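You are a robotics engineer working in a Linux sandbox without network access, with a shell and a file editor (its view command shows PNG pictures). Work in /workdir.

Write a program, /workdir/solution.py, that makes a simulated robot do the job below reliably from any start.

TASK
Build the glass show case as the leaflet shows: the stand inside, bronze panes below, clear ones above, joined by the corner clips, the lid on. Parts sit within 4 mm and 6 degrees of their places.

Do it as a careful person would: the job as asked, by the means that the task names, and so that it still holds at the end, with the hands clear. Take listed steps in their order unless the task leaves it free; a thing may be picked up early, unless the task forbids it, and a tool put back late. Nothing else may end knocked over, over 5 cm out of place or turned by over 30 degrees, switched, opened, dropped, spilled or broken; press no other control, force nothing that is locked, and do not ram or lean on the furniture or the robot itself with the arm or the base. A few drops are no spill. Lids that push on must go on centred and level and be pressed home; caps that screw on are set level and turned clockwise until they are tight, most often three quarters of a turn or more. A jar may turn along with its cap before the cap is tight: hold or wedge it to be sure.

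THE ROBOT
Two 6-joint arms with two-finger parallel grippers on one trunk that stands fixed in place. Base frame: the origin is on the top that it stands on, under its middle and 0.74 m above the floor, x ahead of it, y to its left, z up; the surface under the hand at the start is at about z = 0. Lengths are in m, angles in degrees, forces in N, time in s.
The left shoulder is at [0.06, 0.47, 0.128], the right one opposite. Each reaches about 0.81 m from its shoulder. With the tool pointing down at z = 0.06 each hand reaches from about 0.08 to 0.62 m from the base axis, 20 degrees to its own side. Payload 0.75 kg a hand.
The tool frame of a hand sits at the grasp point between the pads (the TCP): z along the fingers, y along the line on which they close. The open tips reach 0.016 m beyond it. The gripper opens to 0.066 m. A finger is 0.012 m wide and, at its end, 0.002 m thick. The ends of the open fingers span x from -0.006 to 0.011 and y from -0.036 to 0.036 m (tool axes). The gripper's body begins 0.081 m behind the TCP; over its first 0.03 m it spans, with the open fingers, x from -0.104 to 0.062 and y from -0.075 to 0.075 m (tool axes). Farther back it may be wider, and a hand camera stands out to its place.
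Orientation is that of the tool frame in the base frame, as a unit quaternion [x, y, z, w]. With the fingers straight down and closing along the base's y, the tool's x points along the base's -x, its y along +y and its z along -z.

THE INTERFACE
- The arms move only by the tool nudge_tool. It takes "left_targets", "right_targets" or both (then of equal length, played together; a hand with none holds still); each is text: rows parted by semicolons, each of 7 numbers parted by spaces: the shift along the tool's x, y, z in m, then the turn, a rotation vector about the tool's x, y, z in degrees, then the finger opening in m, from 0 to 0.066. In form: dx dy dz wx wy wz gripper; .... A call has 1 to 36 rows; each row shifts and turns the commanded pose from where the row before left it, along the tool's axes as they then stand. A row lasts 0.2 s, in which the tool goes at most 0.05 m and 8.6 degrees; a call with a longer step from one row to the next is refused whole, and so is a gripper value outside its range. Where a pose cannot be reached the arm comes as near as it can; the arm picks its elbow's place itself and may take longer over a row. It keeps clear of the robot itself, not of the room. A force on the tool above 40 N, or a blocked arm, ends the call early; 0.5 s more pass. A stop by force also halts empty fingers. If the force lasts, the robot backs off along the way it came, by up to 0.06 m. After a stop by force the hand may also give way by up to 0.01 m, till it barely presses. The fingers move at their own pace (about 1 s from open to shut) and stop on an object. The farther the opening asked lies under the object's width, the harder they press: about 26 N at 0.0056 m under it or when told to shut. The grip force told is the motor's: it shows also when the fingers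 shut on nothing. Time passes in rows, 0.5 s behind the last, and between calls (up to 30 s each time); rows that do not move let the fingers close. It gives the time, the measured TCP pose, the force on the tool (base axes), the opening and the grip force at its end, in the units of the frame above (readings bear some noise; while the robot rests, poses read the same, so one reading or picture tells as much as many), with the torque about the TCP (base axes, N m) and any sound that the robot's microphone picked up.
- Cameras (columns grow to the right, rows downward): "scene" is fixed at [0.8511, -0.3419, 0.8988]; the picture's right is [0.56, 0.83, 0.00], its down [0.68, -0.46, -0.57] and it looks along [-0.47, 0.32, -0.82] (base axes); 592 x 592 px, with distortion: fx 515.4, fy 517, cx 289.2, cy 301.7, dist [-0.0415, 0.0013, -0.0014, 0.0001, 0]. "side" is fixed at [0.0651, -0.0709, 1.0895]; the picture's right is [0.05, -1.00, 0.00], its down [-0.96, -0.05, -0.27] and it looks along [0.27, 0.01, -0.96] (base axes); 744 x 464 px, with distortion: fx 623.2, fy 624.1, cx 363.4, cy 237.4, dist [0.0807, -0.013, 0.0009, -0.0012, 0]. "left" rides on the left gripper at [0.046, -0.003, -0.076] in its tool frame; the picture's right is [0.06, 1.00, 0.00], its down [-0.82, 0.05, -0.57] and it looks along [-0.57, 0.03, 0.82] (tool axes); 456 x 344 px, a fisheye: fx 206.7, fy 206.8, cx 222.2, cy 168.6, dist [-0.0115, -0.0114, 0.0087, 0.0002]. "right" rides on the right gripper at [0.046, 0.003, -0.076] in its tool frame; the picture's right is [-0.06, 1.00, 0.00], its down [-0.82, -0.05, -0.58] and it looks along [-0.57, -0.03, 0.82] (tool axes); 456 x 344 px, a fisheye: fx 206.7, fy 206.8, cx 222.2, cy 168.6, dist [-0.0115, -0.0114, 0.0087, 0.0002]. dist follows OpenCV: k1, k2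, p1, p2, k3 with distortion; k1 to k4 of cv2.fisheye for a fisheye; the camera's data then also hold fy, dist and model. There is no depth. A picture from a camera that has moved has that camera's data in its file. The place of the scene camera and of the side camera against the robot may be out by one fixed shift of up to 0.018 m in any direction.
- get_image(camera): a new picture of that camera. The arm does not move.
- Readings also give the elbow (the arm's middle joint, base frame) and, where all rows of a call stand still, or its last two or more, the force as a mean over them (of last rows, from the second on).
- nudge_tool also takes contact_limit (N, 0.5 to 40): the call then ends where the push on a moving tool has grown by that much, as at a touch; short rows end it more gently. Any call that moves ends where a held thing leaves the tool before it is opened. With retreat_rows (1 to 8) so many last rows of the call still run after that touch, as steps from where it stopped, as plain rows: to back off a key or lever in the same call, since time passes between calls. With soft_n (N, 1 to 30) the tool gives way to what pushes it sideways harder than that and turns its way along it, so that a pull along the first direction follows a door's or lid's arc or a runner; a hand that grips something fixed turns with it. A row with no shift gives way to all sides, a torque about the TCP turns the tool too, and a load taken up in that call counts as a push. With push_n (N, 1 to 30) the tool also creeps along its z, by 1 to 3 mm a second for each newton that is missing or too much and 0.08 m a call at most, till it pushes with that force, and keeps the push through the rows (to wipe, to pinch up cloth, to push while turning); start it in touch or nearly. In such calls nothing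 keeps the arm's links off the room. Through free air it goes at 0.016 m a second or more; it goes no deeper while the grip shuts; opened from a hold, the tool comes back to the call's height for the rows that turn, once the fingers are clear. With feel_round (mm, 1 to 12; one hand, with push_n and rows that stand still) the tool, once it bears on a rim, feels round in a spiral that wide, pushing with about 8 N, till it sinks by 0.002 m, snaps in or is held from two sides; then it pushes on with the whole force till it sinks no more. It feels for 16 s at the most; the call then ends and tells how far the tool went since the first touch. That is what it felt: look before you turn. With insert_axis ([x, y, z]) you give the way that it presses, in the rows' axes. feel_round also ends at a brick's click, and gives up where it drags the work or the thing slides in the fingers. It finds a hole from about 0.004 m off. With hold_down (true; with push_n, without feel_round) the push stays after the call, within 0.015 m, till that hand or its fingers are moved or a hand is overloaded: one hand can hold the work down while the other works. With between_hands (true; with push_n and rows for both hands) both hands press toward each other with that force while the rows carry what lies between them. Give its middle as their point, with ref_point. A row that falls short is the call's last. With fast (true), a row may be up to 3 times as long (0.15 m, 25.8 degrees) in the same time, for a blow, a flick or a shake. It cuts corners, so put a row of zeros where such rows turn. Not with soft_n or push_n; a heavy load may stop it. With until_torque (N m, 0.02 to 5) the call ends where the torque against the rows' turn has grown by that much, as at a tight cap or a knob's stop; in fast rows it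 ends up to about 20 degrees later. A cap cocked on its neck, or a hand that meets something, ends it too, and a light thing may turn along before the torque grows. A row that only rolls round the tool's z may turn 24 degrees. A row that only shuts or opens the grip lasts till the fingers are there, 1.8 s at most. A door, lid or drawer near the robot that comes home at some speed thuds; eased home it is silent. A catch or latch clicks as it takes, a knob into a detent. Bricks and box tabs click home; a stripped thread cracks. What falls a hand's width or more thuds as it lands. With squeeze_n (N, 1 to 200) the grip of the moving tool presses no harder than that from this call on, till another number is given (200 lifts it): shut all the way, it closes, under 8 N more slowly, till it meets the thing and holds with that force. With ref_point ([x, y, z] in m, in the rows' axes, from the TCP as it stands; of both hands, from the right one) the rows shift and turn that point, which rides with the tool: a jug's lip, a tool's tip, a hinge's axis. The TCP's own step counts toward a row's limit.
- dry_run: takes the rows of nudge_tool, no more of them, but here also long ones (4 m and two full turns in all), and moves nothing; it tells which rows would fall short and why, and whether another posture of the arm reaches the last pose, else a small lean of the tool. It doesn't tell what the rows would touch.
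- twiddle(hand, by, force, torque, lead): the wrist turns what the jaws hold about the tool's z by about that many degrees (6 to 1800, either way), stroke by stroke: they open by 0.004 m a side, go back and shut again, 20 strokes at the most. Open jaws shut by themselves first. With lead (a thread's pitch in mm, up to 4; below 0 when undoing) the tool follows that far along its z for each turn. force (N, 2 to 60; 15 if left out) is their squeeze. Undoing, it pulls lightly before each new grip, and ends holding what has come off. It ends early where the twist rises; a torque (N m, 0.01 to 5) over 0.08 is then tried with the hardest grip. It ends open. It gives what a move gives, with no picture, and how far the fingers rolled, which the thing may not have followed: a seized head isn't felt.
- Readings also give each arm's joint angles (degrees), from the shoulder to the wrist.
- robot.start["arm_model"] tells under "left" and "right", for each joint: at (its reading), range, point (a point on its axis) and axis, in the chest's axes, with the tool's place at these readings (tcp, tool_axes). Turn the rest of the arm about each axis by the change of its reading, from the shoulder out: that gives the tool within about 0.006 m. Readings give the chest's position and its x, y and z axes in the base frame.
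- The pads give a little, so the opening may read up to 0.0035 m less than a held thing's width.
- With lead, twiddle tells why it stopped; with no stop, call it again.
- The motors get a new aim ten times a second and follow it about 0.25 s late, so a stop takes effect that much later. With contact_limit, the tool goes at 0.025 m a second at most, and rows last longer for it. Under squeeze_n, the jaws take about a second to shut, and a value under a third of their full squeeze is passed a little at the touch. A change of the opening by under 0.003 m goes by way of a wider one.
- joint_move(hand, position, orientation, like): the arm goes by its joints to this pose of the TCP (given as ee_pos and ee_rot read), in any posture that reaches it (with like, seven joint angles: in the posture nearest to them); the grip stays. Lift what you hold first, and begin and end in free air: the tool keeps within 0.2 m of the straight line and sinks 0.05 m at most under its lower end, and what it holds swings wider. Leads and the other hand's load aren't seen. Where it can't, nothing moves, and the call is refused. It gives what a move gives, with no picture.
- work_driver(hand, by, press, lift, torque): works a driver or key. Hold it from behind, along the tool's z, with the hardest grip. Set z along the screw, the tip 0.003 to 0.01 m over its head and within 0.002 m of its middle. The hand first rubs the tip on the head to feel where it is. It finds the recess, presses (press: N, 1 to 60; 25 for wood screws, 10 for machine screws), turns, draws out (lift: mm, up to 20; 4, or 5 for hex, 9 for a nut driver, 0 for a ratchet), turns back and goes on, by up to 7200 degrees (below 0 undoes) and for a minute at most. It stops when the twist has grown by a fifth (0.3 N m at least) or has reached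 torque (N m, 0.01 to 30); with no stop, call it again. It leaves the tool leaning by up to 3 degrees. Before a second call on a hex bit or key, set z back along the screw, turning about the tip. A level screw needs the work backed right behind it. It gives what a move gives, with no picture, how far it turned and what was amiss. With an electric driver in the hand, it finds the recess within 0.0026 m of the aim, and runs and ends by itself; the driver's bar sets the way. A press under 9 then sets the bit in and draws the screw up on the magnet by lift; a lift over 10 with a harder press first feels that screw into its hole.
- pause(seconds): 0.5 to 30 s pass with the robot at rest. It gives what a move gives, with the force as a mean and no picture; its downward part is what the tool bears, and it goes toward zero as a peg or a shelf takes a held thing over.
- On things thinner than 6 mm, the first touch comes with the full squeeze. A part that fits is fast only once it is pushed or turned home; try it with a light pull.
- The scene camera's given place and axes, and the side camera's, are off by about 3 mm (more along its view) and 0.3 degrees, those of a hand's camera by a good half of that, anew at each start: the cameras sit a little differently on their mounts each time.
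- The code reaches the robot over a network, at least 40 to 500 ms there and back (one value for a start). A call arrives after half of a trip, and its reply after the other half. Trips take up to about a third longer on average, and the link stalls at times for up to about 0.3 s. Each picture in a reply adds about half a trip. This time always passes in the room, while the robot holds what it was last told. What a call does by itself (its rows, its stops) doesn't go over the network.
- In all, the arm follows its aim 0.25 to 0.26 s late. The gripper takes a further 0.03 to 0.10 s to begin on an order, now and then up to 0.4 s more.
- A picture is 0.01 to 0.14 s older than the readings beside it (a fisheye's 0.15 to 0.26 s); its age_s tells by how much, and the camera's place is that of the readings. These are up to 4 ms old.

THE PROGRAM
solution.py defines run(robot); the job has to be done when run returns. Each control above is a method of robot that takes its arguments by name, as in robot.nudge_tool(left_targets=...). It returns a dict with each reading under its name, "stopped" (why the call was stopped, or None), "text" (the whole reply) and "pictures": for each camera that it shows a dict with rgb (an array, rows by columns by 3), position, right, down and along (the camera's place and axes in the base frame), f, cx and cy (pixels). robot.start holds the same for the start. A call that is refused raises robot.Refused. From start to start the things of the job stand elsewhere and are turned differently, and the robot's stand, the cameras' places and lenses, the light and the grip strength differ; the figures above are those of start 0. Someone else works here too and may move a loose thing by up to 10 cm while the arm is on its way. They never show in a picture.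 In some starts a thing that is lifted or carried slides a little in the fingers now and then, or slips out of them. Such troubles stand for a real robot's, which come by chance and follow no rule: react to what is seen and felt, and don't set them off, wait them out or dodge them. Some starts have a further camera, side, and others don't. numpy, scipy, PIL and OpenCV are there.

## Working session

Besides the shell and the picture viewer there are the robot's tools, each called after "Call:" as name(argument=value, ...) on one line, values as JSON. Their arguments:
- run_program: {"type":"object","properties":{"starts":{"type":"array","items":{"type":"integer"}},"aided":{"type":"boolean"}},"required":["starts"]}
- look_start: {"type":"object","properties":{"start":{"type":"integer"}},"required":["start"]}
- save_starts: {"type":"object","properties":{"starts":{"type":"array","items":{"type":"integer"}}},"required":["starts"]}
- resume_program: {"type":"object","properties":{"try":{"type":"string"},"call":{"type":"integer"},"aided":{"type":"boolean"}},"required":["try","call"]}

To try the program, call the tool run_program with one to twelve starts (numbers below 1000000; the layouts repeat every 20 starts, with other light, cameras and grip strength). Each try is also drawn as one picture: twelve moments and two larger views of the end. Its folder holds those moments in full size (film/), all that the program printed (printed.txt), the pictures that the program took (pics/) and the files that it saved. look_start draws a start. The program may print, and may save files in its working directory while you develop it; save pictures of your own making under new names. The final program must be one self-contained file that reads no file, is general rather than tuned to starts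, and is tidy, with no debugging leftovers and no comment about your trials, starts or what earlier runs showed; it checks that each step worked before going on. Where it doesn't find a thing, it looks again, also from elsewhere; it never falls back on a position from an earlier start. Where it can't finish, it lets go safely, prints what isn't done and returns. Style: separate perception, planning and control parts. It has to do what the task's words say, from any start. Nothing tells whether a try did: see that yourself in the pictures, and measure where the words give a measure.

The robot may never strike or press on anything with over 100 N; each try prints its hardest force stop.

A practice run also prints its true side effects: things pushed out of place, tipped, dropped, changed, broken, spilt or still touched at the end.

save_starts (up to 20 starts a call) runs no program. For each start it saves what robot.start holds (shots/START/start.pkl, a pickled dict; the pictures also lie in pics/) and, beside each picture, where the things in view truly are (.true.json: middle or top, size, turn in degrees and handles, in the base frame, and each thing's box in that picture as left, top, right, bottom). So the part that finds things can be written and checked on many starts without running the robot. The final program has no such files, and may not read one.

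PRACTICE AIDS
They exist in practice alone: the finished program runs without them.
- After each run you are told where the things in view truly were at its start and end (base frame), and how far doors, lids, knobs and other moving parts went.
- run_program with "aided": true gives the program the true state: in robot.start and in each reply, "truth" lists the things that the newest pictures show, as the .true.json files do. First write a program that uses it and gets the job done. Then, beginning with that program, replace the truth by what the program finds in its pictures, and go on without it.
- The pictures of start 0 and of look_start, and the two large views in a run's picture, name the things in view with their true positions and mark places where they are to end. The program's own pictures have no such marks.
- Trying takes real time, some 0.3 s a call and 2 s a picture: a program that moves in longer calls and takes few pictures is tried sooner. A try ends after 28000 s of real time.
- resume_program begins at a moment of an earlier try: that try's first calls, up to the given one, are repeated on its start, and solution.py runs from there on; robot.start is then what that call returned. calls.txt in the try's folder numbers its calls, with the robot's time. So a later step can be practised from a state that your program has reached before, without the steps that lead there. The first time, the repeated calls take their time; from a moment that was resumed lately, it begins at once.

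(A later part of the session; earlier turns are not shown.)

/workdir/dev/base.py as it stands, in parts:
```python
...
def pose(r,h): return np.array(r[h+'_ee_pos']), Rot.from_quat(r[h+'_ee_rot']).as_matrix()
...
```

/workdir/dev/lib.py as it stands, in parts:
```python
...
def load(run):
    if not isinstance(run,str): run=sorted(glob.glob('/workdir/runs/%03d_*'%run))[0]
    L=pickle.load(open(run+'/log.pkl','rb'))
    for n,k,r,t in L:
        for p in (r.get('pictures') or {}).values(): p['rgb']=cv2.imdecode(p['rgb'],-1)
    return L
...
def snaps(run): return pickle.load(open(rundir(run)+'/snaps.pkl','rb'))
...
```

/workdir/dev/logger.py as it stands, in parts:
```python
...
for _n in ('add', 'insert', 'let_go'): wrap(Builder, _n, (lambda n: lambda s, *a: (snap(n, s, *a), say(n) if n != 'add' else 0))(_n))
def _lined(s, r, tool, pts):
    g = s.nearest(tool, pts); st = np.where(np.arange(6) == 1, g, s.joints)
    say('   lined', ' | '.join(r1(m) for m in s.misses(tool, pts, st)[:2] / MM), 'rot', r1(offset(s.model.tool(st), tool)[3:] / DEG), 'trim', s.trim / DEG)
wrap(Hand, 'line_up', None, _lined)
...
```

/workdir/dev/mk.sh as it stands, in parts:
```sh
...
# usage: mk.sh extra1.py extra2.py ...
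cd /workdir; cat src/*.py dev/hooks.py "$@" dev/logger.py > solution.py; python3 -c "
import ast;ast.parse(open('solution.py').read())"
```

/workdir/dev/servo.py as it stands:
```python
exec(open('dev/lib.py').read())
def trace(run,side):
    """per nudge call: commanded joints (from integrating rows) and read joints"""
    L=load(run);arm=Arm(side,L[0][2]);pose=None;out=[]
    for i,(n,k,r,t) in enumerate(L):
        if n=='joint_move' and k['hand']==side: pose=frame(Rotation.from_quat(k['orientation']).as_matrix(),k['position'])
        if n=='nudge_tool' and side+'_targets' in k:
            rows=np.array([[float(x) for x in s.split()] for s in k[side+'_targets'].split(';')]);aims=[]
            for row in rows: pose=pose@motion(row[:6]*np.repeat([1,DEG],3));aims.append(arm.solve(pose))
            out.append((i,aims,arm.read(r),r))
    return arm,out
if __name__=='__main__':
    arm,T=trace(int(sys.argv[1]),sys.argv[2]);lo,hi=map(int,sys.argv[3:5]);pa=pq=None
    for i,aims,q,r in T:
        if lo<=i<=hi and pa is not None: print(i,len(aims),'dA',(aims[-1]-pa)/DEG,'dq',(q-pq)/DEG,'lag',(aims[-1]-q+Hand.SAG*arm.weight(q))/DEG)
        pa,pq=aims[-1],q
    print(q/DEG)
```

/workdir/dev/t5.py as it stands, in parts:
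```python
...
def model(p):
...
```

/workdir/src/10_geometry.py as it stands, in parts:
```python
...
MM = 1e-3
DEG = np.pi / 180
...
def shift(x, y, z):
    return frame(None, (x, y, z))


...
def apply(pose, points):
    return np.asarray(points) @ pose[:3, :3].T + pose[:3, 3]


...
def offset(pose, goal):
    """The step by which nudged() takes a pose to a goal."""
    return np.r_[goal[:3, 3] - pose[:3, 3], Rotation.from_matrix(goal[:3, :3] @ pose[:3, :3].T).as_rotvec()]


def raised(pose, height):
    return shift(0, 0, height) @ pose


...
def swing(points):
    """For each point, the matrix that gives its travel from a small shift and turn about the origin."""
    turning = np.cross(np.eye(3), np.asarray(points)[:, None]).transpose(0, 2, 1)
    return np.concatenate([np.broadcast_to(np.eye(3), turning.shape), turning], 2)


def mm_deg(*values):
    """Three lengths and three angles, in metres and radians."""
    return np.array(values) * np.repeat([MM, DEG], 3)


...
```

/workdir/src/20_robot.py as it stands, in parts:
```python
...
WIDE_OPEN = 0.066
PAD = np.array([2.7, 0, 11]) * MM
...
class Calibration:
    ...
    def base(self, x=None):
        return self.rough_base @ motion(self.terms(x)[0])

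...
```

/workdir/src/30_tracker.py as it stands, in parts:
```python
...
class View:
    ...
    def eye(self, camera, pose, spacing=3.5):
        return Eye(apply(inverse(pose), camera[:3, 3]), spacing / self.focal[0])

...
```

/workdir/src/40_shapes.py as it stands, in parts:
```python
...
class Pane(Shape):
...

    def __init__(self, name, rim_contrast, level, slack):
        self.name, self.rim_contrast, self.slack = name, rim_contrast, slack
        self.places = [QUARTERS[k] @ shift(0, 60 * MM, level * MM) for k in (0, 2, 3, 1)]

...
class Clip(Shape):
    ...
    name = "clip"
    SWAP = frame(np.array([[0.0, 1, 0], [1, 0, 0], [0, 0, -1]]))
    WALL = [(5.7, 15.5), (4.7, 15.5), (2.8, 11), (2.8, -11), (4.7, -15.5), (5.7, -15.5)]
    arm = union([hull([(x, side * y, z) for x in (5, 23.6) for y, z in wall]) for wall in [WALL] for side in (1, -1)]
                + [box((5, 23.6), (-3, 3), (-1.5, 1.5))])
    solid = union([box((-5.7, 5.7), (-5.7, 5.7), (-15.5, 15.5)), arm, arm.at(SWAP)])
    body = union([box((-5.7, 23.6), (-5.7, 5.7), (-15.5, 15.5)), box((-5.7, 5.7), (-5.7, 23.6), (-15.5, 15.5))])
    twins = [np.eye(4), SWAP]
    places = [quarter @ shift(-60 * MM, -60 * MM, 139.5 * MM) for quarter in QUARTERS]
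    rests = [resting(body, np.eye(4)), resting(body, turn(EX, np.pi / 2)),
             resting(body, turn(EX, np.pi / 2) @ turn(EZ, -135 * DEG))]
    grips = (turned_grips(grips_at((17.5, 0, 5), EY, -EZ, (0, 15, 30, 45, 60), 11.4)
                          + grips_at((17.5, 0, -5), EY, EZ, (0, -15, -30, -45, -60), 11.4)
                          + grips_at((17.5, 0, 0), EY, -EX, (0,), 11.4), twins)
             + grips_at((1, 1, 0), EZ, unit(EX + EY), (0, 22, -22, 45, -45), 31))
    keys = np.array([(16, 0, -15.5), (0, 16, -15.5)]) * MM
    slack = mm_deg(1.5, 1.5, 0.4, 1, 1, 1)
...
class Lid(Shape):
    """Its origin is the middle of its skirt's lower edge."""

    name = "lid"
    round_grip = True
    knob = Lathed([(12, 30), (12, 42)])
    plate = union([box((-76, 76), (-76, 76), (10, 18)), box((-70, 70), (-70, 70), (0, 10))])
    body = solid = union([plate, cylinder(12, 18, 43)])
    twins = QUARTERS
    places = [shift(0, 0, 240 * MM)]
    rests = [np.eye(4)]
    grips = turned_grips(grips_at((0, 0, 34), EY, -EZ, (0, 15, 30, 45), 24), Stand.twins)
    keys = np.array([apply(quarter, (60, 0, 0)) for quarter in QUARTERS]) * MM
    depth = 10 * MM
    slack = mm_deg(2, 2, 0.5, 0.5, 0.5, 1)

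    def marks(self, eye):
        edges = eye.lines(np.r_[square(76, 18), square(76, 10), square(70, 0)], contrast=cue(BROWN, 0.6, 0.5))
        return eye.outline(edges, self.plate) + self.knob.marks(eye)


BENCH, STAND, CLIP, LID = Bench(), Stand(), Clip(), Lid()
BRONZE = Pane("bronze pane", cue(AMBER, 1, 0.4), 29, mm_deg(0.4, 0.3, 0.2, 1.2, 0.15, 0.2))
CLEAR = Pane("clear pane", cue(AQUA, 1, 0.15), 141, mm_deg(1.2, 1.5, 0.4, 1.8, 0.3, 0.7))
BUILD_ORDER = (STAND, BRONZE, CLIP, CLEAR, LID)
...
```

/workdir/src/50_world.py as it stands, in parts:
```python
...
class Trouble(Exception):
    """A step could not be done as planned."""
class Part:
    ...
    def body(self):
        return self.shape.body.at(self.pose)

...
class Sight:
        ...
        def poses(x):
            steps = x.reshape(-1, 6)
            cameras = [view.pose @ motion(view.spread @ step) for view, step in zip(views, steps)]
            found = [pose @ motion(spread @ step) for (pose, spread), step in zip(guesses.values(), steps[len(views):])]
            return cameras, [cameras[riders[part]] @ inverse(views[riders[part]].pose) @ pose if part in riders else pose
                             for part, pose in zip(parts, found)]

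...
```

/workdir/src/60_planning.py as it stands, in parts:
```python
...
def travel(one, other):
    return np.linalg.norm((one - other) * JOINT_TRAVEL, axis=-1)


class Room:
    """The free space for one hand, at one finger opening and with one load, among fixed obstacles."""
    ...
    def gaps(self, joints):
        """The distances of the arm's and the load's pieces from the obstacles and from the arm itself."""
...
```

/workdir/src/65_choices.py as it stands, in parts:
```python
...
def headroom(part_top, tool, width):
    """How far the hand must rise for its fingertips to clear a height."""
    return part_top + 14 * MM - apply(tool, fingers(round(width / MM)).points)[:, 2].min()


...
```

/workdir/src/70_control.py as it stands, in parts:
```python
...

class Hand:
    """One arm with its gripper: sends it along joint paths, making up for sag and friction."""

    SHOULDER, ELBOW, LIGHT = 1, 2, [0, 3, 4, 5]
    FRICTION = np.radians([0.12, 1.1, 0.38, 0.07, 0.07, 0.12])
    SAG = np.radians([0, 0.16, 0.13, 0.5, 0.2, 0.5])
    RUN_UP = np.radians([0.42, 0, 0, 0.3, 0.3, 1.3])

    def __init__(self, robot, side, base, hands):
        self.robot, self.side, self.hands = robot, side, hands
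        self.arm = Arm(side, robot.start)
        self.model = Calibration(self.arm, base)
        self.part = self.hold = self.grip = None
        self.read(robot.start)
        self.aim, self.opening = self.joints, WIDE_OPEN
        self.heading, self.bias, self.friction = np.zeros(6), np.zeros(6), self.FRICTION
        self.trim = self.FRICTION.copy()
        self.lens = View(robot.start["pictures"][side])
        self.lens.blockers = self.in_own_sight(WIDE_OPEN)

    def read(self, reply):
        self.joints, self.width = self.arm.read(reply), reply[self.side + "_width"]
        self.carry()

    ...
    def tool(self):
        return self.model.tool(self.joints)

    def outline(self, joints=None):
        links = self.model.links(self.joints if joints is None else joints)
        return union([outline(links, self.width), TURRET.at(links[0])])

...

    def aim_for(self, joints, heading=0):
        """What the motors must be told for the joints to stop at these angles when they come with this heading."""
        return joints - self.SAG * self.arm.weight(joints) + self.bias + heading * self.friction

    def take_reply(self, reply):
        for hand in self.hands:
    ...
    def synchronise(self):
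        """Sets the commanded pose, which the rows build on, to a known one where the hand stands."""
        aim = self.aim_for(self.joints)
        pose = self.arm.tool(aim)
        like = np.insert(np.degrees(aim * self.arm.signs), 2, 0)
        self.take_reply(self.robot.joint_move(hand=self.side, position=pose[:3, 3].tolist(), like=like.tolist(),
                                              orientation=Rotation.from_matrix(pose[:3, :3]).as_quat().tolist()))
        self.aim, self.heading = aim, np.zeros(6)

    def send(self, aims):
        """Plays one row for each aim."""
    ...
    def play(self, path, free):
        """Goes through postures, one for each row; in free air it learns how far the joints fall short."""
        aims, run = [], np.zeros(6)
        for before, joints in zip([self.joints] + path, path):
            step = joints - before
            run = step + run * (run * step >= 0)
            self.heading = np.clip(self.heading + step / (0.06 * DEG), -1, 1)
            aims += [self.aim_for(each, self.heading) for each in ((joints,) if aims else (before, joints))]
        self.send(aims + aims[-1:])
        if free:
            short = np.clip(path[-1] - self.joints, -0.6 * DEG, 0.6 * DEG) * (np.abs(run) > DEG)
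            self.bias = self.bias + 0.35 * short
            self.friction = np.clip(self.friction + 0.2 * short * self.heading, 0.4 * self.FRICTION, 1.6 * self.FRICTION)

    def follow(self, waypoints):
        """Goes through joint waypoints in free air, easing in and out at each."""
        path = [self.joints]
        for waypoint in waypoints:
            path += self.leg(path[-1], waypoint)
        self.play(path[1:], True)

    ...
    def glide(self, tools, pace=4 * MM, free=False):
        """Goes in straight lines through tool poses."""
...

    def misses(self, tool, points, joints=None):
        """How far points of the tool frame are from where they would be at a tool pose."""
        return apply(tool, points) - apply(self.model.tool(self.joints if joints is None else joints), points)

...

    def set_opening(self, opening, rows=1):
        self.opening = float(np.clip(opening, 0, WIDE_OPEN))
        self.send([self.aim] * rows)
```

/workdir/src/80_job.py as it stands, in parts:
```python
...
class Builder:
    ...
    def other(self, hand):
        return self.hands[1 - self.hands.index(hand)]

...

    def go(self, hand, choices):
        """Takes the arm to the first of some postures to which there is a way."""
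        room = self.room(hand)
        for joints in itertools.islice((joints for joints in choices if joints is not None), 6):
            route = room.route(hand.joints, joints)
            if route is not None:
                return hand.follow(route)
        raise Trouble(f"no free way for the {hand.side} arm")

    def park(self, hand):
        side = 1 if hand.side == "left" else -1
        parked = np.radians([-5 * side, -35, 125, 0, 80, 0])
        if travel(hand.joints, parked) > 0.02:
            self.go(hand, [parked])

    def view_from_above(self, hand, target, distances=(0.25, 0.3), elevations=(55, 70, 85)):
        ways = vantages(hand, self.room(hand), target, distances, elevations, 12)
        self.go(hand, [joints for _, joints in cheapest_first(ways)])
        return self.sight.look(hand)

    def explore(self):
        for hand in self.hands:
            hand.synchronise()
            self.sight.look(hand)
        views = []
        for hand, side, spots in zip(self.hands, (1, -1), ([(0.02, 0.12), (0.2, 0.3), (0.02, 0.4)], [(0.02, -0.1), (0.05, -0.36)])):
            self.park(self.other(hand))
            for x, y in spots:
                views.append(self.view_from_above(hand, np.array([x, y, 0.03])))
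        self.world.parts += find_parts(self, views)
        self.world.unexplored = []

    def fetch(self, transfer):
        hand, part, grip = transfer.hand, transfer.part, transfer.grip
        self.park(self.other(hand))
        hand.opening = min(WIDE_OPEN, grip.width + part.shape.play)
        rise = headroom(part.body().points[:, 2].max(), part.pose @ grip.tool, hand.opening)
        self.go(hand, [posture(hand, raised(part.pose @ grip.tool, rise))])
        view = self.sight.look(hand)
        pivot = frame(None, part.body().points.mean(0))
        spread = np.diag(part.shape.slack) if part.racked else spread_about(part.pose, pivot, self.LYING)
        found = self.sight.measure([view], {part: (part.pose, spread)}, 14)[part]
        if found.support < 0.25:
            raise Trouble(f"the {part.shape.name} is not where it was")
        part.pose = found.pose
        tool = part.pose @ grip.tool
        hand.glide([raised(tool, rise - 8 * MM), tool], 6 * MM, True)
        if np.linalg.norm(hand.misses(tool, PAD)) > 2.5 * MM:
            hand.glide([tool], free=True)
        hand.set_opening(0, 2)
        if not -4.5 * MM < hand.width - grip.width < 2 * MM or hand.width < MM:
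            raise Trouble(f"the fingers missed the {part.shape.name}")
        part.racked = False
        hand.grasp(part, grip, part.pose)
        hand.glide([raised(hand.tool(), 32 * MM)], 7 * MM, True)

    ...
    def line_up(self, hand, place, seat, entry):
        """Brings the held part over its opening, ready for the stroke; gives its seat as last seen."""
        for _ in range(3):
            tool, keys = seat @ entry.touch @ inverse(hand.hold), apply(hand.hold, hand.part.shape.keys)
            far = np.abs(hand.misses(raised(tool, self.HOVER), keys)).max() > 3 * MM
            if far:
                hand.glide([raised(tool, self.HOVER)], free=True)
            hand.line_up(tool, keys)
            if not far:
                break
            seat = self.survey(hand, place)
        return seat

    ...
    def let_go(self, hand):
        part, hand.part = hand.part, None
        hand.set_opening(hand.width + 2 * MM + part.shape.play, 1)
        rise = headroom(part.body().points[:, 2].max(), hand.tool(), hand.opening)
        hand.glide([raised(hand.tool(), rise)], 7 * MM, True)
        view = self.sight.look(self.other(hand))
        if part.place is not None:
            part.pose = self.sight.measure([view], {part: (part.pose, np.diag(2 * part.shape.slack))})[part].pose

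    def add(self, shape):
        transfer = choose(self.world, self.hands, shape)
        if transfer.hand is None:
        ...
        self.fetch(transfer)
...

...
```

```bash
cd /workdir; ls; ls runs runs/010*; ls shots | head -30; cat runs/010*/trace.txt | head -120; cat dev/lagfit.py dev/meas.py dev/remeas.py dev/plan.py
```

```text
dev
pics
runs
shots
solution.py
src
start0
v
runs:
002_start0
003_start0
004_start0
005_start0
006_start0
006_start5
006_start9
007_start0
008_start0
009_start3
010_start3
011_start3

runs/010_start3:
calls.txt
film
film.png
log.pkl
pics
printed.txt
snaps.pkl
solution.py
trace.txt
0
1
10
11
12
13
14
15
16
17
18
19
2
3
4
5
6
7
8
9
5    moved r 9 off -0.3 -0.2 2.3 0.0 -0.4 0.1 
6    moved l 7 off 0.3 -0.1 -0.4 0.4 0.1 -0.2 
8    moved l 9 off -0.5 -0.9 -0.5 0.0 0.2 0.0 
10    moved l 12 off -0.2 -0.5 0.0 -0.4 -0.3 -0.2 
12    moved l 8 off -0.9 0.8 1.0 0.1 -0.1 0.1 
13    moved r 10 off 1.5 0.1 -2.9 -0.6 0.8 0.2 
15    moved r 9 off 1.0 1.2 -1.4 -0.1 0.2 0.1 
16 FETCH stand left from 163.0 362.0 15.0 rest 0 to 0.0 0.0 27.0 final cost 0.1 lean 15 t 34
17    moved r 2 off 0.1 -0.5 1.6 0.1 -0.1 -0.0 
18    moved l 9 off -0.2 0.5 -1.2 -0.0 0.2 -0.1 
19    meas stand sup 0.63 n 133 d 0.3 -1.0 -0.4 -0.2 0.3 0.0
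20    moved l 6 off -1.0 0.5 -0.5 0.3 0.1 -0.1 
22    moved l 5 off 0.2 0.2 -0.7 0.0 -0.1 0.2 
22 insert
23    moved l 21 off -1.2 0.7 1.3 -0.3 -0.1 0.2 
24    moved l 4 off -1.1 1.4 -1.8 0.2 -0.0 0.2 
26    moved r 36 off -0.5 0.2 0.4 -0.1 0.0 0.0 
26   watcher at -114.0 -50.3 170.8
28    meas stand sup 0.49 n 237 d -1.2 1.2 0.7 0.9 0.9 0.0
28   survey keys -4.9 1.8 18.4 | -4.8 1.8 20.3 | -4.6 1.7 21.7 | -4.7 1.8 19.8 rot 1.1 7.8 0.2 seat 0.0 0.0 0.0 0.0 0.0 0.0 w 43.0
29    moved l 2 off 0.5 1.0 -3.3 0.7 0.2 0.3 
33    lined -1.0 0.7 -0.1 | -1.1 0.7 -0.2 rot -0.5 -0.1 0.2 trim [0.11 1.1  0.38 0.22 0.15 0.01]
35    meas stand sup 0.44 n 241 d 0.2 -0.1 0.4 -0.9 -0.6 -0.1
35   survey keys 0.9 -1.4 23.1 | 1.0 -1.3 24.0 | 1.0 -1.2 25.3 | 0.9 -1.3 24.5 rot -1.1 5.4 -0.2 seat 0.0 0.0 0.0 0.0 0.0 0.0 w 43.0
37    lined 0.3 0.0 -0.0 | 0.2 -0.0 0.0 rot 0.2 0.2 0.3 trim [0.21 1.1  0.38 0.18 0.26 0.14]
38    stroked, above aim by -0.1 at -0.9 2.7 41.5
39    moved l 21 off -0.9 -0.8 -0.2 0.2 -0.0 0.0 contact
40    moved l 4 off -0.3 -0.6 1.7 -0.0 -0.1 -0.1 contact
42    meas stand sup 0.61 n 160 d -0.8 1.1 0.4 1.0 0.9 0.1
42   survey keys -0.4 0.2 -0.6 | -0.4 0.2 -0.1 | -0.4 0.2 -0.3 | -0.4 0.2 -0.7 rot 1.4 0.7 0.0 seat 0.0 0.0 0.0 0.0 0.0 0.0 w 43.0
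42   ENTERED
42 let_go
44    moved l 5 off 0.8 -1.1 2.0 -0.2 -0.1 0.3 
45    meas stand sup 0.59 n 74 d 0.1 0.2 -0.2 -1.9 -0.3 0.0
45 FETCH bronze pane left from 89.0 175.0 15.0 rest - to 0.0 60.0 29.0 final cost 0.1 lean 0 t 129
47    moved r 35 off 1.6 0.7 1.0 -0.1 -0.5 0.3 
48    moved l 9 off 0.0 -0.5 0.7 -0.1 -0.3 0.1 
49    meas bronze pane sup 0.44 n 64 d 0.0 -0.1 -0.0 -0.0 0.0 0.1
50    moved l 7 off -0.1 0.0 -0.6 0.1 -0.1 -0.1 
52    moved l 5 off -0.1 0.2 -0.9 -0.2 -0.1 -0.0 
52 insert
53    moved l 23 off -1.2 -0.1 -3.0 0.6 0.2 -0.0 
54    moved l 3 off -0.3 0.2 0.1 0.1 -0.0 -0.2 
55    moved r 23 off 0.4 -0.6 -0.7 -0.0 -0.0 -0.2 
55   watcher at -138.7 -134.7 57.5
57    meas bronze pane sup 0.57 n 144 d -0.3 -0.7 0.7 -0.4 0.2 -0.3
57   survey keys -2.7 0.5 32.3 | -3.0 -0.4 24.4 rot -0.3 4.2 -0.5 seat 0.0 0.0 0.0 0.0 0.0 0.0 w 4.6
58    moved l 1 off 0.4 0.4 -1.5 0.1 0.2 -0.0 
62    lined 0.2 -0.3 -0.3 | 0.2 -0.3 0.2 rot -0.6 -0.2 0.0 trim [ 0.17  1.1   0.38  0.34 -0.03  0.29]
64    meas bronze pane sup 0.56 n 143 d -0.5 -0.4 0.6 -0.3 -0.1 -0.3
64   survey keys -2.7 -0.5 27.3 | -2.9 -0.5 19.9 rot 0.1 3.9 0.0 seat 0.0 0.0 0.0 0.0 0.0 0.0 w 4.6
68    lined 0.9 -0.3 -0.2 | 0.9 0.4 0.1 rot -0.5 -0.1 0.4 trim [0.22 1.1  0.38 0.27 0.15 0.18]
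69    stroked, above aim by 0.4 at -3.0 61.0 42.2
70    moved l 6 off -1.0 0.6 -0.6 0.1 0.3 -0.2 contact
71    moved l 3 off -0.1 0.7 0.6 -0.0 -0.1 -0.2 contact
73    meas bronze pane sup 0.57 n 114 d 0.1 0.9 0.5 0.3 -0.5 0.5
73   survey keys 0.3 0.9 -2.3 | 0.3 2.1 -1.1 rot 0.5 -0.6 0.6 seat 0.0 0.0 0.0 0.0 0.0 0.0 w 4.6
73   ENTERED
73 let_go
75    moved l 6 off 0.2 -0.6 -1.5 -0.5 -0.2 0.1 
76    meas bronze pane sup 0.86 n 37 d -0.0 0.0 -0.1 0.0 0.0 -0.1
76 FETCH bronze pane right from 47.0 175.0 15.0 rest - to -0.0 -60.0 29.0 final cost 0.4 lean 30 t 224
77    moved l 27 off -2.6 1.0 4.3 -0.0 -0.8 -0.1 
78    moved r 29 off 0.9 -0.8 4.0 0.3 -0.1 -0.1 
79    meas bronze pane sup 0.46 n 44 d -0.0 0.1 -0.0 0.0 -0.0 0.0
80    moved r 8 off 0.9 0.4 2.3 0.2 -0.1 0.0 
81    moved r 1 off 0.4 -0.1 0.0 0.1 -0.0 0.0 
83    moved r 5 off 0.4 -0.4 -10.6 -0.8 0.3 -0.1 
83 insert
83 TROUBLE no free way for the right arm
exec(open('dev/lib.py').read());src=open('dev/servo.py').read().split("if __name__")[0].split('\n',1)[1];exec(src)
for run in map(int,sys.argv[1:]):
  for side in SIDES:
    arm,T=trace(run,side);D=[];pq=None
    for i,aims,q,r in T:
        if pq is not None and len(aims)>3 and all(a is not None for a in aims):
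            d=aims[-1]-aims[max(0,len(aims)-4)];D.append((q-pq,d,aims[-1]-q,arm.weight(q),np.abs(aims[-1]-aims[-2]).max()<1e-4))
        pq=q
    for j in range(6):
        E=[(np.sign(dq[j]),w[j],lag[j]/DEG) for dq,d,lag,w,rest in D if rest and abs(dq[j])>DEG and d[j]*dq[j]>0]
        if len(E)<6: continue
        s,w,l=np.array(E).T;A=np.c_[np.ones(len(s)),w,s,s*np.abs(w)] if j in(1,2) else np.c_[np.ones(len(s)),w,s]
        x=np.linalg.lstsq(A,l,rcond=None)[0];print(run,side,j,len(s),'c,w,s,sw',x.round(3).tolist(),'res %.2f'%(l-A@x).std(),'w range',w.min().round(1),w.max().round(1))
# usage: meas.py run [idx ...]  : redo measure calls; compare with truth; draw those listed
exec(open('dev/lib.py').read())
run=int(sys.argv[1]);want=[int(a) for a in sys.argv[2:] if a.isdigit()];L=load(run);ims=[]
TR={'stand':'display stand','clip':'corner clip','lid':'case lid'}
CEN={'stand':(0,0,.034),'clip':(.009,.009,0),'lid':(0,0,.0215)}
pl=[t for l in L for t in (l[2].get('truth') or []) if t['name']=='case plinth']
for tag,i,b in snaps(run):
    if tag!='measure' or (want and i not in want): continue
    ROBOT=Replay(L,i);S,views,guesses,*rest=thaw(b)
    for v in views: refill(v,L)
    r=S.measure(views,guesses,*rest);o=[]
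    for p,f in r.items():
        c=apply(f.pose,CEN.get(p.shape.name,(0,0,.0545)));s='%s %.2f/%d'%(p.shape.name,f.support,f.count)
        T=[t for v in views for t in (L[v.index][2].get('truth') or []) if t['name']==TR.get(p.shape.name,p.shape.name)]
        if T:
            t=min(T,key=lambda t:np.linalg.norm(np.array(t['centre'])-(*pl[0]['centre'][:2],0)-c))
            s+=' err %s tilt %.1f/%d'%(((c-t['centre']+(*pl[0]['centre'][:2],0))/MM).round(1),np.degrees(np.arccos(abs(f.pose[2,2]))),t['tilt'])
        o.append(s)
    print(i,' | '.join(o))
    if want:
        for v in views:
            if 'z' in sys.argv:
                u=v.project(list(r.values())[0].pose[None,:3,3])[0];u=np.clip(u,(75,57),(381,287));ims.append(show(v,FITS[-1],6,crop=(u[0]-75,u[1]-57,u[0]+75,u[1]+57)))
            else: ims.append(show(v,FITS[-1],2))
if ims: save('v/a.png',ims,2)
# usage: remeas.py run [idx..] [z]: redo looks+measures of held parts from the first hold guess; compare with truth
exec(open('dev/lib.py').read())
run=int(sys.argv[1]);want=[int(a) for a in sys.argv[2:] if a.isdigit()];L=load(run);ims=[]
TR={'stand':'display stand','clip':'corner clip','lid':'case lid'}
CEN={'stand':(0,0,.034),'clip':(.009,.009,0),'lid':(0,0,.0215)}
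pl=[t for l in L for t in (l[2].get('truth') or []) if t['name']=='case plinth'];O=(*pl[0]['centre'][:2],0)
SN=snaps(run);looks={i+1:b for tag,i,b in SN if tag=='look'};hold={}
for tag,i,b in SN:
    if tag!='measure': continue
    ROBOT=Replay(L,i);S,views,guesses,*rest=thaw(b)
    if len(views)<2: continue
    p=list(guesses)[0];h=views[0].hand;hold.setdefault(p.shape.name,h.hold)
    if want and i not in want: continue
    for v in views:
        refill(v,L);ROBOT=Replay(L,v.index-1);S2,h2=thaw(looks[v.index]);w=S2.look(h2);v.pose,v.spread=w.pose,w.spread;v.fit=FITS[-1]
    pose=views[0].pose@inverse(h.model.seat())@hold[p.shape.name];guesses[p]=(pose,spread_about(pose,h.tool()@shift(*PAD),Builder.IN_HAND))
    f=S.measure(views,guesses,*rest)[p]
    c=apply(f.pose,CEN.get(p.shape.name,(0,0,.0545)));s='%s %.2f/%d'%(p.shape.name,f.support,f.count)
    T=[t for v in views for t in (L[v.index][2].get('truth') or []) if t['name']==TR.get(p.shape.name,p.shape.name)]
    t=min(T,key=lambda t:np.linalg.norm(np.array(t['centre'])-O-c))
    s+=' err %s tilt %.1f/%d'%(((c-t['centre']+O)/MM).round(1),np.degrees(np.arccos(abs(f.pose[2,2]))),t['tilt'])
    print(i,s,'hold',motion_of(inverse(pose)@f.pose)/U6,'looks',['%.2f'%v.fit.support()[0] for v in views])
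    if want:
        for v in views:
            if 'z' in sys.argv:
                u=v.project(c[None])[0];u=np.clip(u,(75,57),(381,287));ims.append(show(v,FITS[-1],6,crop=(u[0]-75,u[1]-57,u[0]+75,u[1]+57)))
            elif 'l' in sys.argv: ims.append(show(v,v.fit,2))
            else: ims.append(show(v,FITS[-1],2))
if ims: save('v/a.png',ims,2)
exec(open('dev/lib.py').read());exec(open('dev/truthparts.py').read())
class R: pass
for n in map(int,sys.argv[1:]):
    r=R();r.start=start_of(n);B=Builder(r);T=truth_of(n);pl=[t for t in T if t['name']=='case plinth'][0]['centre']
    base=shift(-pl[0],-pl[1],0);B.world.base=base
    for h in B.hands: h.model.rough_base=base
    B.world.parts+=parts_from(T,base);B.world.unexplored=[]
    for shape in BUILD_ORDER:
        while B.world.open_places(shape):
            t0=time.time();t=choose(B.world,B.hands,shape)
            if t.hand is None: print('NONE',shape.name);break
            tool=t.goal@t.grip.tool;a=t.hand.model.solve(t.part.pose@t.grip.tool);b=t.hand.model.solve(tool)
            print(n,shape.name,t.hand.side,(t.part.pose[:2,3]/MM).round(),'->',(t.goal[:2,3]/MM).round(),t.final,'cost %.1f'%t.cost,'z',tool[:3,2],'xz %.1f'%tool[2,0],(a/DEG).round()[2:],(b/DEG).round()[2:],len(B.world.bearers(shape,t.goal)),'%.1fs'%(time.time()-t0))
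            t.part.pose=t.goal;t.part.racked=False
            if t.final: t.part.place=t.goal
```

View /workdir/start0/pics/000_scene.png

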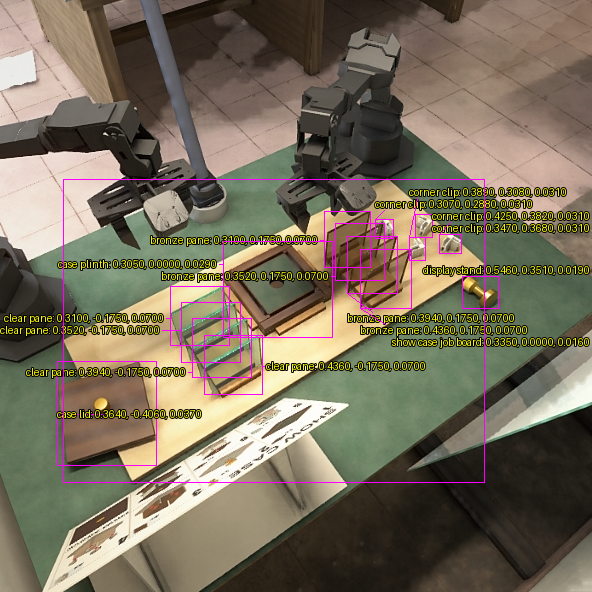

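```bash
cd /workdir; cat dev/servo.py dev/x4.py; python3 dev/lagfit.py 7 8 9 10
```

```text
exec(open('dev/lib.py').read())
def trace(run,side):
    """per nudge call: commanded joints (from integrating rows) and read joints"""
    L=load(run);arm=Arm(side,L[0][2]);pose=None;out=[]
    for i,(n,k,r,t) in enumerate(L):
        if n=='joint_move' and k['hand']==side: pose=frame(Rotation.from_quat(k['orientation']).as_matrix(),k['position'])
        if n=='nudge_tool' and side+'_targets' in k:
            rows=np.array([[float(x) for x in s.split()] for s in k[side+'_targets'].split(';')]);aims=[]
            for row in rows: pose=pose@motion(row[:6]*np.repeat([1,DEG],3));aims.append(arm.solve(pose))
            out.append((i,aims,arm.read(r),r))
    return arm,out
if __name__=='__main__':
    arm,T=trace(int(sys.argv[1]),sys.argv[2]);lo,hi=map(int,sys.argv[3:5]);pa=pq=None
    for i,aims,q,r in T:
        if lo<=i<=hi and pa is not None: print(i,len(aims),'dA',(aims[-1]-pa)/DEG,'dq',(q-pq)/DEG,'lag',(aims[-1]-q+Hand.SAG*arm.weight(q))/DEG)
        pa,pq=aims[-1],q
    print(q/DEG)
def run(robot):
    B=Builder(robot);h=B.hands[0];h.synchronise();q=np.radians([-60,12,75,8,85,20]);h.follow([q]);a=h.aim.copy();E=np.eye(6)*DEG
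    def rep(tag): say(tag,((h.aim-h.joints+h.SAG*h.arm.weight(h.joints))/DEG).round(2),(h.joints/DEG-q/DEG).round(2))
    a=h.aim_for(h.joints);h.send([a,a]);rep('centre')
    for k in range(2): h.send([a,a]);rep('still')
    for k in range(6):
        h.send([a-h.RUN_UP]*2+[a]*2);rep('runup')
        if k%3==2: h.take_reply(robot.pause(seconds=2));rep(' pause')
    for k in range(4): h.send([a-3*h.RUN_UP]*2+[a]*3);rep('runup3')
    for k in range(4): h.send([a-6*E[5]]+[a]*3);rep('jolt6')
    for j in (4,3,0):
        b=a.copy()
        for s in [1]*5+[-1]*6: b=b+s*.2*E[j];h.send([b,b]);rep('stair%d %d'%(j,s))
    for s in (2,1,1,-2,-2): a=a+s*E[1];h.send([a,a,a]);rep('shoulder')
7 left 0 11 c,w,s,sw [0.022, 0.0, 0.172] res 0.07 w range 0.0 0.0
7 left 1 10 c,w,s,sw [-0.234, -0.126, 0.579, 0.07] res 0.10 w range 2.5 9.1
7 left 2 11 c,w,s,sw [-2.066, 0.405, -0.681, 0.312] res 0.12 w range 3.6 4.1
7 left 3 11 c,w,s,sw [0.027, -0.371, 0.223] res 0.19 w range -0.5 0.2
7 left 4 10 c,w,s,sw [0.019, -0.77, 0.172] res 0.13 w range -0.0 0.4
7 left 5 13 c,w,s,sw [-0.045, -2.043, 0.211] res 0.29 w range -0.0 0.0
8 right 0 7 c,w,s,sw [-1.276, 0.0, 1.284] res 3.25 w range 0.0 0.0
8 right 1 6 c,w,s,sw [-3.036, 0.799, 4.103, -1.18] res 1.51 w range 0.9 3.4
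8 right 2 6 c,w,s,sw [-3.388, 0.851, -3.753, 1.151] res 1.15 w range 3.7 4.6
8 right 3 7 c,w,s,sw [-0.108, -5.983, -0.133] res 1.24 w range -0.1 0.3
8 right 4 6 c,w,s,sw [-0.768, 7.362, 2.745] res 1.29 w range 0.0 0.7
8 right 5 7 c,w,s,sw [5.12, -199.112, 7.557] res 16.19 w range -0.0 0.0
9 left 0 11 c,w,s,sw [-0.038, 0.0, 0.136] res 0.10 w range 0.0 0.0
9 left 1 9 c,w,s,sw [-0.101, -0.183, 0.663, 0.055] res 0.15 w range 1.4 8.5
9 left 2 19 c,w,s,sw [-0.79, 0.158, -0.22, 0.179] res 0.18 w range 3.6 4.1
9 left 3 10 c,w,s,sw [0.033, -2.82, 0.165] res 0.06 w range -0.1 0.1
9 left 4 20 c,w,s,sw [-0.182, -0.762, 0.136] res 0.21 w range -0.3 0.3
9 left 5 13 c,w,s,sw [-0.107, -20.321, 0.154] res 0.18 w range -0.0 0.0
9 right 0 6 c,w,s,sw [-0.144, 0.0, 0.2] res 0.09 w range 0.0 0.0
9 right 1 6 c,w,s,sw [-0.099, -0.276, 0.327, 0.153] res 0.08 w range 1.4 3.9
9 right 3 6 c,w,s,sw [-0.041, -0.974, 0.071] res 0.09 w range -0.4 0.1
10 left 0 9 c,w,s,sw [0.027, 0.0, 0.112] res 0.11 w range 0.0 0.0
10 left 1 15 c,w,s,sw [-0.192, -0.141, 0.342, 0.118] res 0.16 w range 1.3 8.9
10 left 2 20 c,w,s,sw [-0.052, -0.162, 1.496, -0.223] res 0.36 w range 3.5 4.1
10 left 3 8 c,w,s,sw [0.078, -0.391, 0.133] res 0.09 w range -0.3 0.1
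10 left 4 18 c,w,s,sw [0.048, -0.595, 0.308] res 0.28 w range -0.3 0.3
10 left 5 9 c,w,s,sw [-0.06, -4.001, 0.154] res 0.17 w range -0.0 0.0
10 right 1 6 c,w,s,sw [-0.154, -0.33, 0.263, 0.25] res 0.07 w range 1.4 9.0
10 right 2 6 c,w,s,sw [0.225, -0.108, -0.194, 0.197] res 0.15 w range 2.9 4.2
10 right 3 6 c,w,s,sw [-0.0, -1.003, 0.056] res 0.07 w range -0.4 0.3
10 right 5 7 c,w,s,sw [0.099, -3.242, 0.108] res 0.09 w range -0.0 0.0
```

```bash
cd /workdir; head -8 runs/010*/calls.txt | cut -c1-200; tail -3 runs/010*/calls.txt | cut -c1-200
python3 - <<'E'
import re
def sub(f,a,b,n=1):
    s=open(f).read(); assert a in s,(f,a); open(f,'w').write(s.replace(a,b) if n==0 else s.replace(a,b,n))
f='src/70_control.py'
sub(f,'''class Hand:
    """One arm with its gripper: sends it along joint paths, making up for sag and friction."""

    SHOULDER, ELBOW, LIGHT = 1, 2, [0, 3, 4, 5]
    FRICTION = np.radians([0.12, 1.1, 0.38, 0.07, 0.07, 0.12])
    SAG = np.radians([0, 0.16, 0.13, 0.5, 0.2, 0.5])
    RUN_UP = np.radians([0.42, 0, 0, 0.3, 0.3, 1.3])
''','''class Lag:
    """How far an arm's joints stay off their aims; it is learnt on the way.

    For each joint the terms are: a constant, sag under weight, friction, and friction that grows with weight.
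    """

    USUAL = np.radians([(0, 0, 0.15, 0), (-0.17, -0.2, 0.42, 0.13), (0, -0.13, 0.1, 0.08),
                        (0, -0.7, 0.11, 0), (0, -0.6, 0.13, 0), (0, -0.5, 0.13, 0)])
    SPREAD = np.radians([(0.03, 0, 0.05, 0), (0.15, 0.1, 0.2, 0.08), (0.15, 0.06, 0.15, 0.06),
                         (0.04, 0.3, 0.04, 0), (0.04, 0.3, 0.04, 0), (0.04, 0, 0.04, 0)])
    NOISE = np.radians([0.12, 0.16, 0.22, 0.2, 0.25, 0.2])

    def __init__(self, arm):
        self.arm, self.terms, self.covariance = arm, self.USUAL, self.SPREAD[..., None] ** 2 * np.eye(4)

    def factors(self, joints, heading):
        weight = self.arm.weight(joints)
        return np.stack(np.broadcast_arrays(1, weight, heading, heading * np.abs(weight)), 1)

    def aim_for(self, joints, heading=0):
        """What the motors must be told for the joints to stop at these angles when they come with this heading."""
        return joints + (self.factors(joints, heading) * self.terms).sum(1)

    def learn(self, aim, joints, heading, moved):
        factors = self.factors(joints, heading) * moved[:, None]
        leverage = np.einsum("jab,jb->ja", self.covariance, factors)
        gain = leverage / ((leverage * factors).sum(1) + self.NOISE ** 2)[:, None]
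        self.terms = self.terms + gain * np.clip(aim - self.aim_for(joints, heading), -1.2 * DEG, 1.2 * DEG)[:, None]
        self.covariance = self.covariance - gain[..., None] * leverage[:, None] + (0.12 * self.SPREAD[..., None]) ** 2 * np.eye(4)


class Hand:
    """One arm with its gripper: sends it along joint paths, making up for sag and friction."""

    WAIST, SHOULDER, ELBOW, ROLL = np.eye(6)[[0, 1, 2, 5]]
''')
sub(f,'''        self.heading, self.bias, self.friction = np.zeros(6), np.zeros(6), self.FRICTION
        self.trim = self.FRICTION.copy()
''','''        self.heading, self.lag = np.zeros(6), Lag(self.arm)
''')
sub(f,'''    def aim_for(self, joints, heading=0):
        """What the motors must be told for the joints to stop at these angles when they come with this heading."""
        return joints - self.SAG * self.arm.weight(joints) + self.bias + heading * self.friction

''','')
sub(f,'aim = self.aim_for(self.joints)\n        pose','aim = self.lag.aim_for(self.joints)\n        pose')
sub(f,'aims += [self.aim_for(each','aims += [self.lag.aim_for(each')
sub(f,'''            short = np.clip(path[-1] - self.joints, -0.6 * DEG, 0.6 * DEG) * (np.abs(run) > DEG)
            self.bias = self.bias + 0.35 * short
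            self.friction = np.clip(self.friction + 0.2 * short * self.heading, 0.4 * self.FRICTION, 1.6 * self.FRICTION)
''','''            self.lag.learn(self.aim, self.joints, self.heading, np.abs(run) > 0.5 * DEG)
''')
s=open(f).read()
a=s.index('    def misses(');b=s.index('    def set_opening')
s=s[:a]+'''    def reach(self, tools, tolerance, pace=6 * MM):
        """Glides through tool poses in free air, and once or twice more to the last while the pads are not there."""
        self.glide(tools, pace, True)
        for _ in range(2):
            if np.linalg.norm(self.misses(tools[-1], PAD)) > tolerance:
                self.glide(tools[-1:], pace, True)

    def misses(self, tool, points, joints=None):
        """How far points of the tool frame are from where they would be at a tool pose."""
        return apply(tool, points) - apply(self.model.tool(self.joints if joints is None else joints), points)

    def nearest(self, tool, points):
        """The joints that bring points of the tool frame nearest to their goals while the elbow stays as it is."""
        joints, moving = self.joints.copy(), self.ELBOW == 0
        weights = 1 / (np.array([0.15, 0.15, 0.6]) * MM * np.sqrt(len(points)))
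        for _ in range(3):
            jacobian = np.kron(np.eye(2), self.model.base()[:3, :3]) @ self.arm.jacobian(joints)[:, moving]
            rows = weights[:, None] * swing(points @ tool[:3, :3].T) @ jacobian
            wanted = np.r_[(self.misses(tool, points, joints) * weights).ravel(), offset(self.model.tool(joints), tool)[3:] / DEG]
            joints[moving] += np.linalg.lstsq(np.r_[rows.reshape(-1, 5), jacobian[3:] / DEG], wanted, rcond=None)[0]
        return joints

    def astray(self, tool, points):
        """How far sideways of their goals a stroke of the shoulder alone would take the points."""
        goal = self.nearest(tool, points)
        stroked = self.joints + self.SHOULDER * (goal - self.joints)
        return np.linalg.norm(self.misses(self.model.tool(goal), points, stroked)[:, :2], axis=1).max()

    def line_up(self, tool, points, tolerance):
        """Sets the wrist and waist so that a stroke of the shoulder alone takes the points to their goals.

        Shoulder and elbow have much friction and rest meanwhile. The wrist takes no small steps, so it gets a jolt.
        """
        trim, light = np.zeros(6), 1 - self.SHOULDER - self.ELBOW
        for attempt in range(4):
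            if self.astray(tool, points) < tolerance * (1 + 0.2 * attempt):
                return
            step = light * (self.nearest(tool, points) - self.joints)
            self.heading = self.ROLL + self.WAIST * np.clip(self.heading + step / (0.03 * DEG), -1, 1)
            goal = self.joints + step
            aim = self.lag.aim_for(goal, self.heading) + trim
            self.send([aim - 5 * DEG * self.ROLL] + [aim] * 3)
            trim += 0.5 * light * np.clip(goal - self.joints, -0.4 * DEG, 0.4 * DEG)

    def stroke(self, height, point):
        """Lowers a point of the tool frame to a height with the shoulder alone."""
        now, lower = (apply(self.model.tool(self.joints + step * self.SHOULDER), point)[2] for step in (0, DEG))
        angle = (height - now) / (lower - now) * DEG
        taken_up = self.aim + self.SHOULDER * (self.lag.aim_for(self.joints, 1) - self.aim)
        self.send([taken_up + share * angle * self.SHOULDER for share in (0, 0.3, 0.6, 0.85, 1, 1)])
        self.heading = np.where(self.SHOULDER, 1, self.heading)

'''+s[b:]
open(f,'w').write(s)
f='src/40_shapes.py'
sub(f,'139.5 * MM','137.5 * MM');sub(f,'shift(0, 0, 240 * MM)','shift(0, 0, 238 * MM)')
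sub(f,'def __init__(self, name, rim_contrast, level, slack):\n        self.name, self.rim_contrast, self.slack = name, rim_contrast, slack','def __init__(self, name, rim_contrast, level, depth, slack):\n        self.name, self.rim_contrast, self.depth, self.slack = name, rim_contrast, depth * MM, slack')
sub(f,'0.4), 29, mm_deg','0.4), 27, 16, mm_deg');sub(f,'0.15), 141, mm_deg','0.15), 139, 14, mm_deg')
sub(f,'mm_deg(0.4, 0.3, 0.2, 1.2, 0.15, 0.2)','mm_deg(0.7, 0.6, 0.3, 1.2, 0.15, 0.35)')
f='src/80_job.py'
sub(f,'''        hand.glide([raised(tool, rise - 8 * MM), tool], 6 * MM, True)
        if np.linalg.norm(hand.misses(tool, PAD)) > 2.5 * MM:
            hand.glide([tool], free=True)
''','''        hand.reach([raised(tool, rise - 8 * MM), tool], 2.5 * MM)
''')
sub(f,'hand.glide([raised(hand.tool(), 32 * MM)], 7 * MM, True)','hand.reach([raised(hand.tool(), 34 * MM)], 6 * MM, 7 * MM)')
sub(f,'hand.line_up(tool, keys)','hand.line_up(tool, keys, 0.6 * MM)')
sub(f,'hand.glide([raised(hand.tool(), rise)], 7 * MM, True)','hand.reach([raised(hand.tool(), rise)], 6 * MM, 7 * MM)')
sub(f,'''        self.park(self.other(hand))
        hand.opening = min(WIDE_OPEN, grip.width + part.shape.play)
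        rise = headroom(part.body().points[:, 2].max(), part.pose @ grip.tool, hand.opening)
''','''        hand.opening = min(WIDE_OPEN, grip.width + part.shape.play)
        rise = headroom(part.body().points[:, 2].max(), part.pose @ grip.tool, hand.opening)
        self.make_way(hand, [raised(pose @ grip.tool, height) for pose in (part.pose, transfer.goal) for height in (0, 0.06)])
''')
sub(f,'''            if route is not None:
                return hand.follow(route)
        raise Trouble(f"no free way for the {hand.side} arm")

    def park(self, hand):
        side = 1 if hand.side == "left" else -1
        parked = np.radians([-5 * side, -35, 125, 0, 80, 0])
        if travel(hand.joints, parked) > 0.02:
            self.go(hand, [parked])
''','''            if route is not None:
                return hand.follow(route)
        if insist and self.other(hand).part is None and self.park(self.other(hand)):
            return self.go(hand, choices, False)
        raise Trouble(f"no free way for the {hand.side} arm")

    def park(self, hand):
        """Takes an arm out of the way; tells whether it had to move."""
        parked = np.radians([-5 if hand.side == "left" else 5, -35, 125, 0, 80, 0])
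        moving = travel(hand.joints, parked) > 0.02
        if moving:
            self.go(hand, [parked], False)
        return moving

    def make_way(self, hand, tools):
        """Parks the other arm unless it is well clear of this one at all these tool poses."""
        room = Room(hand, self.other(hand).outline(), hand.opening)
        postures = [joints for joints in map(hand.model.solve, tools) if joints is not None]
        if any(hand.outline(joints).gaps(room.obstacles).min() < 35 * MM for joints in postures):
            self.park(self.other(hand))
''')
sub(f,'''        room = Room(hand, self.other(hand).outline(), hand.opening)
        postures = [joints for joints in map(hand.model.solve, tools) if joints is not None]
        if any(hand.outline(joints).gaps(room.obstacles).min() < 35 * MM for joints in postures):
            self.park(self.other(hand))
''','''        other = self.other(hand)
        postures = [joints for joints in map(hand.model.solve, tools) if joints is not None]
        if any(hand.outline(joints).gaps(other.outline()).min() < 35 * MM for joints in postures):
            self.park(other)
''')
sub(f,'def go(self, hand, choices):','def go(self, hand, choices, insist=True):')
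f='dev/logger.py'
sub(f,"def _lined(s, r, tool, pts):","def _lined(s, r, tool, pts, tol):")
sub(f,", 'trim', s.trim / DEG)",")")
E
cat > dev/mkres.py <<'E'
# usage: mkres.py run call [tag] -> dev/res.py holding the snapshot made at that call
import sys,glob,pickle,base64
d=sorted(glob.glob('/workdir/runs/%03d_*'%int(sys.argv[1])))[0];tag=sys.argv[3] if len(sys.argv)>3 else 'add'
b=[b for t,i,b in pickle.load(open(d+'/snaps.pkl','rb')) if t==tag and i==int(sys.argv[2])][-1]
open('/workdir/dev/res.py','w').write('SNAP = base64.b64decode(%r)\n'%base64.b64encode(b))
print(d,len(b))
E
cat > dev/x3.py <<'E'
def run(robot):
    B=Builder(robot);B.explore()
    for shape in (STAND,BRONZE,BRONZE,BRONZE,BRONZE,CLIP): B.add(shape)
E
dev/mk.sh dev/truthparts.py dev/x3.py; python3 dev/plan.py 3 | cut -c1-110
```

```text
1 1.6 s joint_move
2 1.7 s get_image
3 3.1 s joint_move
4 3.2 s get_image
5 6.5 s nudge_tool
6 9.4 s nudge_tool
7 9.5 s get_image
8 12.9 s nudge_tool
81 165.5 s nudge_tool
82 167.0 s nudge_tool
83 169.0 s nudge_tool
3 stand left [163. 362.] -> [0. 0.] True cost 0.1 z [ 0.   -0.26 -0.97] xz -0.3 [116.  -3.  46.   9.] [68. -6.
3 bronze pane left [ 47. 175.] -> [ 0. 60.] True cost 0.1 z [ 0.  0. -1.] xz 0.0 [  92.    0.   73. -145.] [ 6
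3 bronze pane right [  5. 175.] -> [ -0. -60.] True cost 0.4 z [ 0.5  -0.   -0.87] xz -0.5 [ 58.  13.  56. -27
3 bronze pane left [ 89. 175.] -> [60. -0.] True cost 0.4 z [-0.   -0.26 -0.97] xz 0.3 [71.  9. 92. 35.] [  55
3 bronze pane left [131. 175.] -> [-60.   0.] True cost 0.1 z [-0.   -0.26 -0.97] xz -0.3 [ 88. -12.  64.  52.
3 clip left [-24. 367.] -> [-60.  60.] True cost 0.2 z [ 0.  0. -1.] xz 0.0 [137.   0.  52.  -7.] [ 67.   0.  
3 clip left [ 52. 366.] -> [60. 60.] True cost 0.3 z [ 0.26 -0.   -0.97] xz -0.3 [ 125.   16.   59. -122.] [ 6
3 clip left [ 71. 286.] -> [-60. -60.] True cost 0.6 z [ 0.   -0.5  -0.87] xz -0.5 [131. -43.  43.  98.] [ 74.
3 clip left [-85. 336.] -> [ 60. -60.] True cost 0.7 z [-0.   -0.5  -0.87] xz 0.5 [146. -34.  58. -51.] [  58.
3 clear pane right [ 131. -175.] -> [ 0. 60.] True cost 0.8 z [ 0.5  -0.   -0.87] xz -0.5 [112.  34.  58. -87.
3 clear pane right [   5. -175.] -> [ -0. -60.] True cost 0.1 z [ 0.  0. -1.] xz 0.0 [116.   0.  68. -39.] [74
3 clear pane right [  47. -175.] -> [60. -0.] True cost 0.2 z [ 0.    0.26 -0.97] xz 0.3 [119.  14.  57. 121.]
3 clear pane right [  89. -175.] -> [-60.   0.] True cost 0.1 z [ 0.  0. -1.] xz 0.0 [104.   0.  70. 130.] [ 6
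3 lid right [  33. -346.] -> [0. 0.] True cost 0.1 z [ 0.    0.26 -0.97] xz -0.3 [147.  -7.  40.  21.] [ 64.  
```

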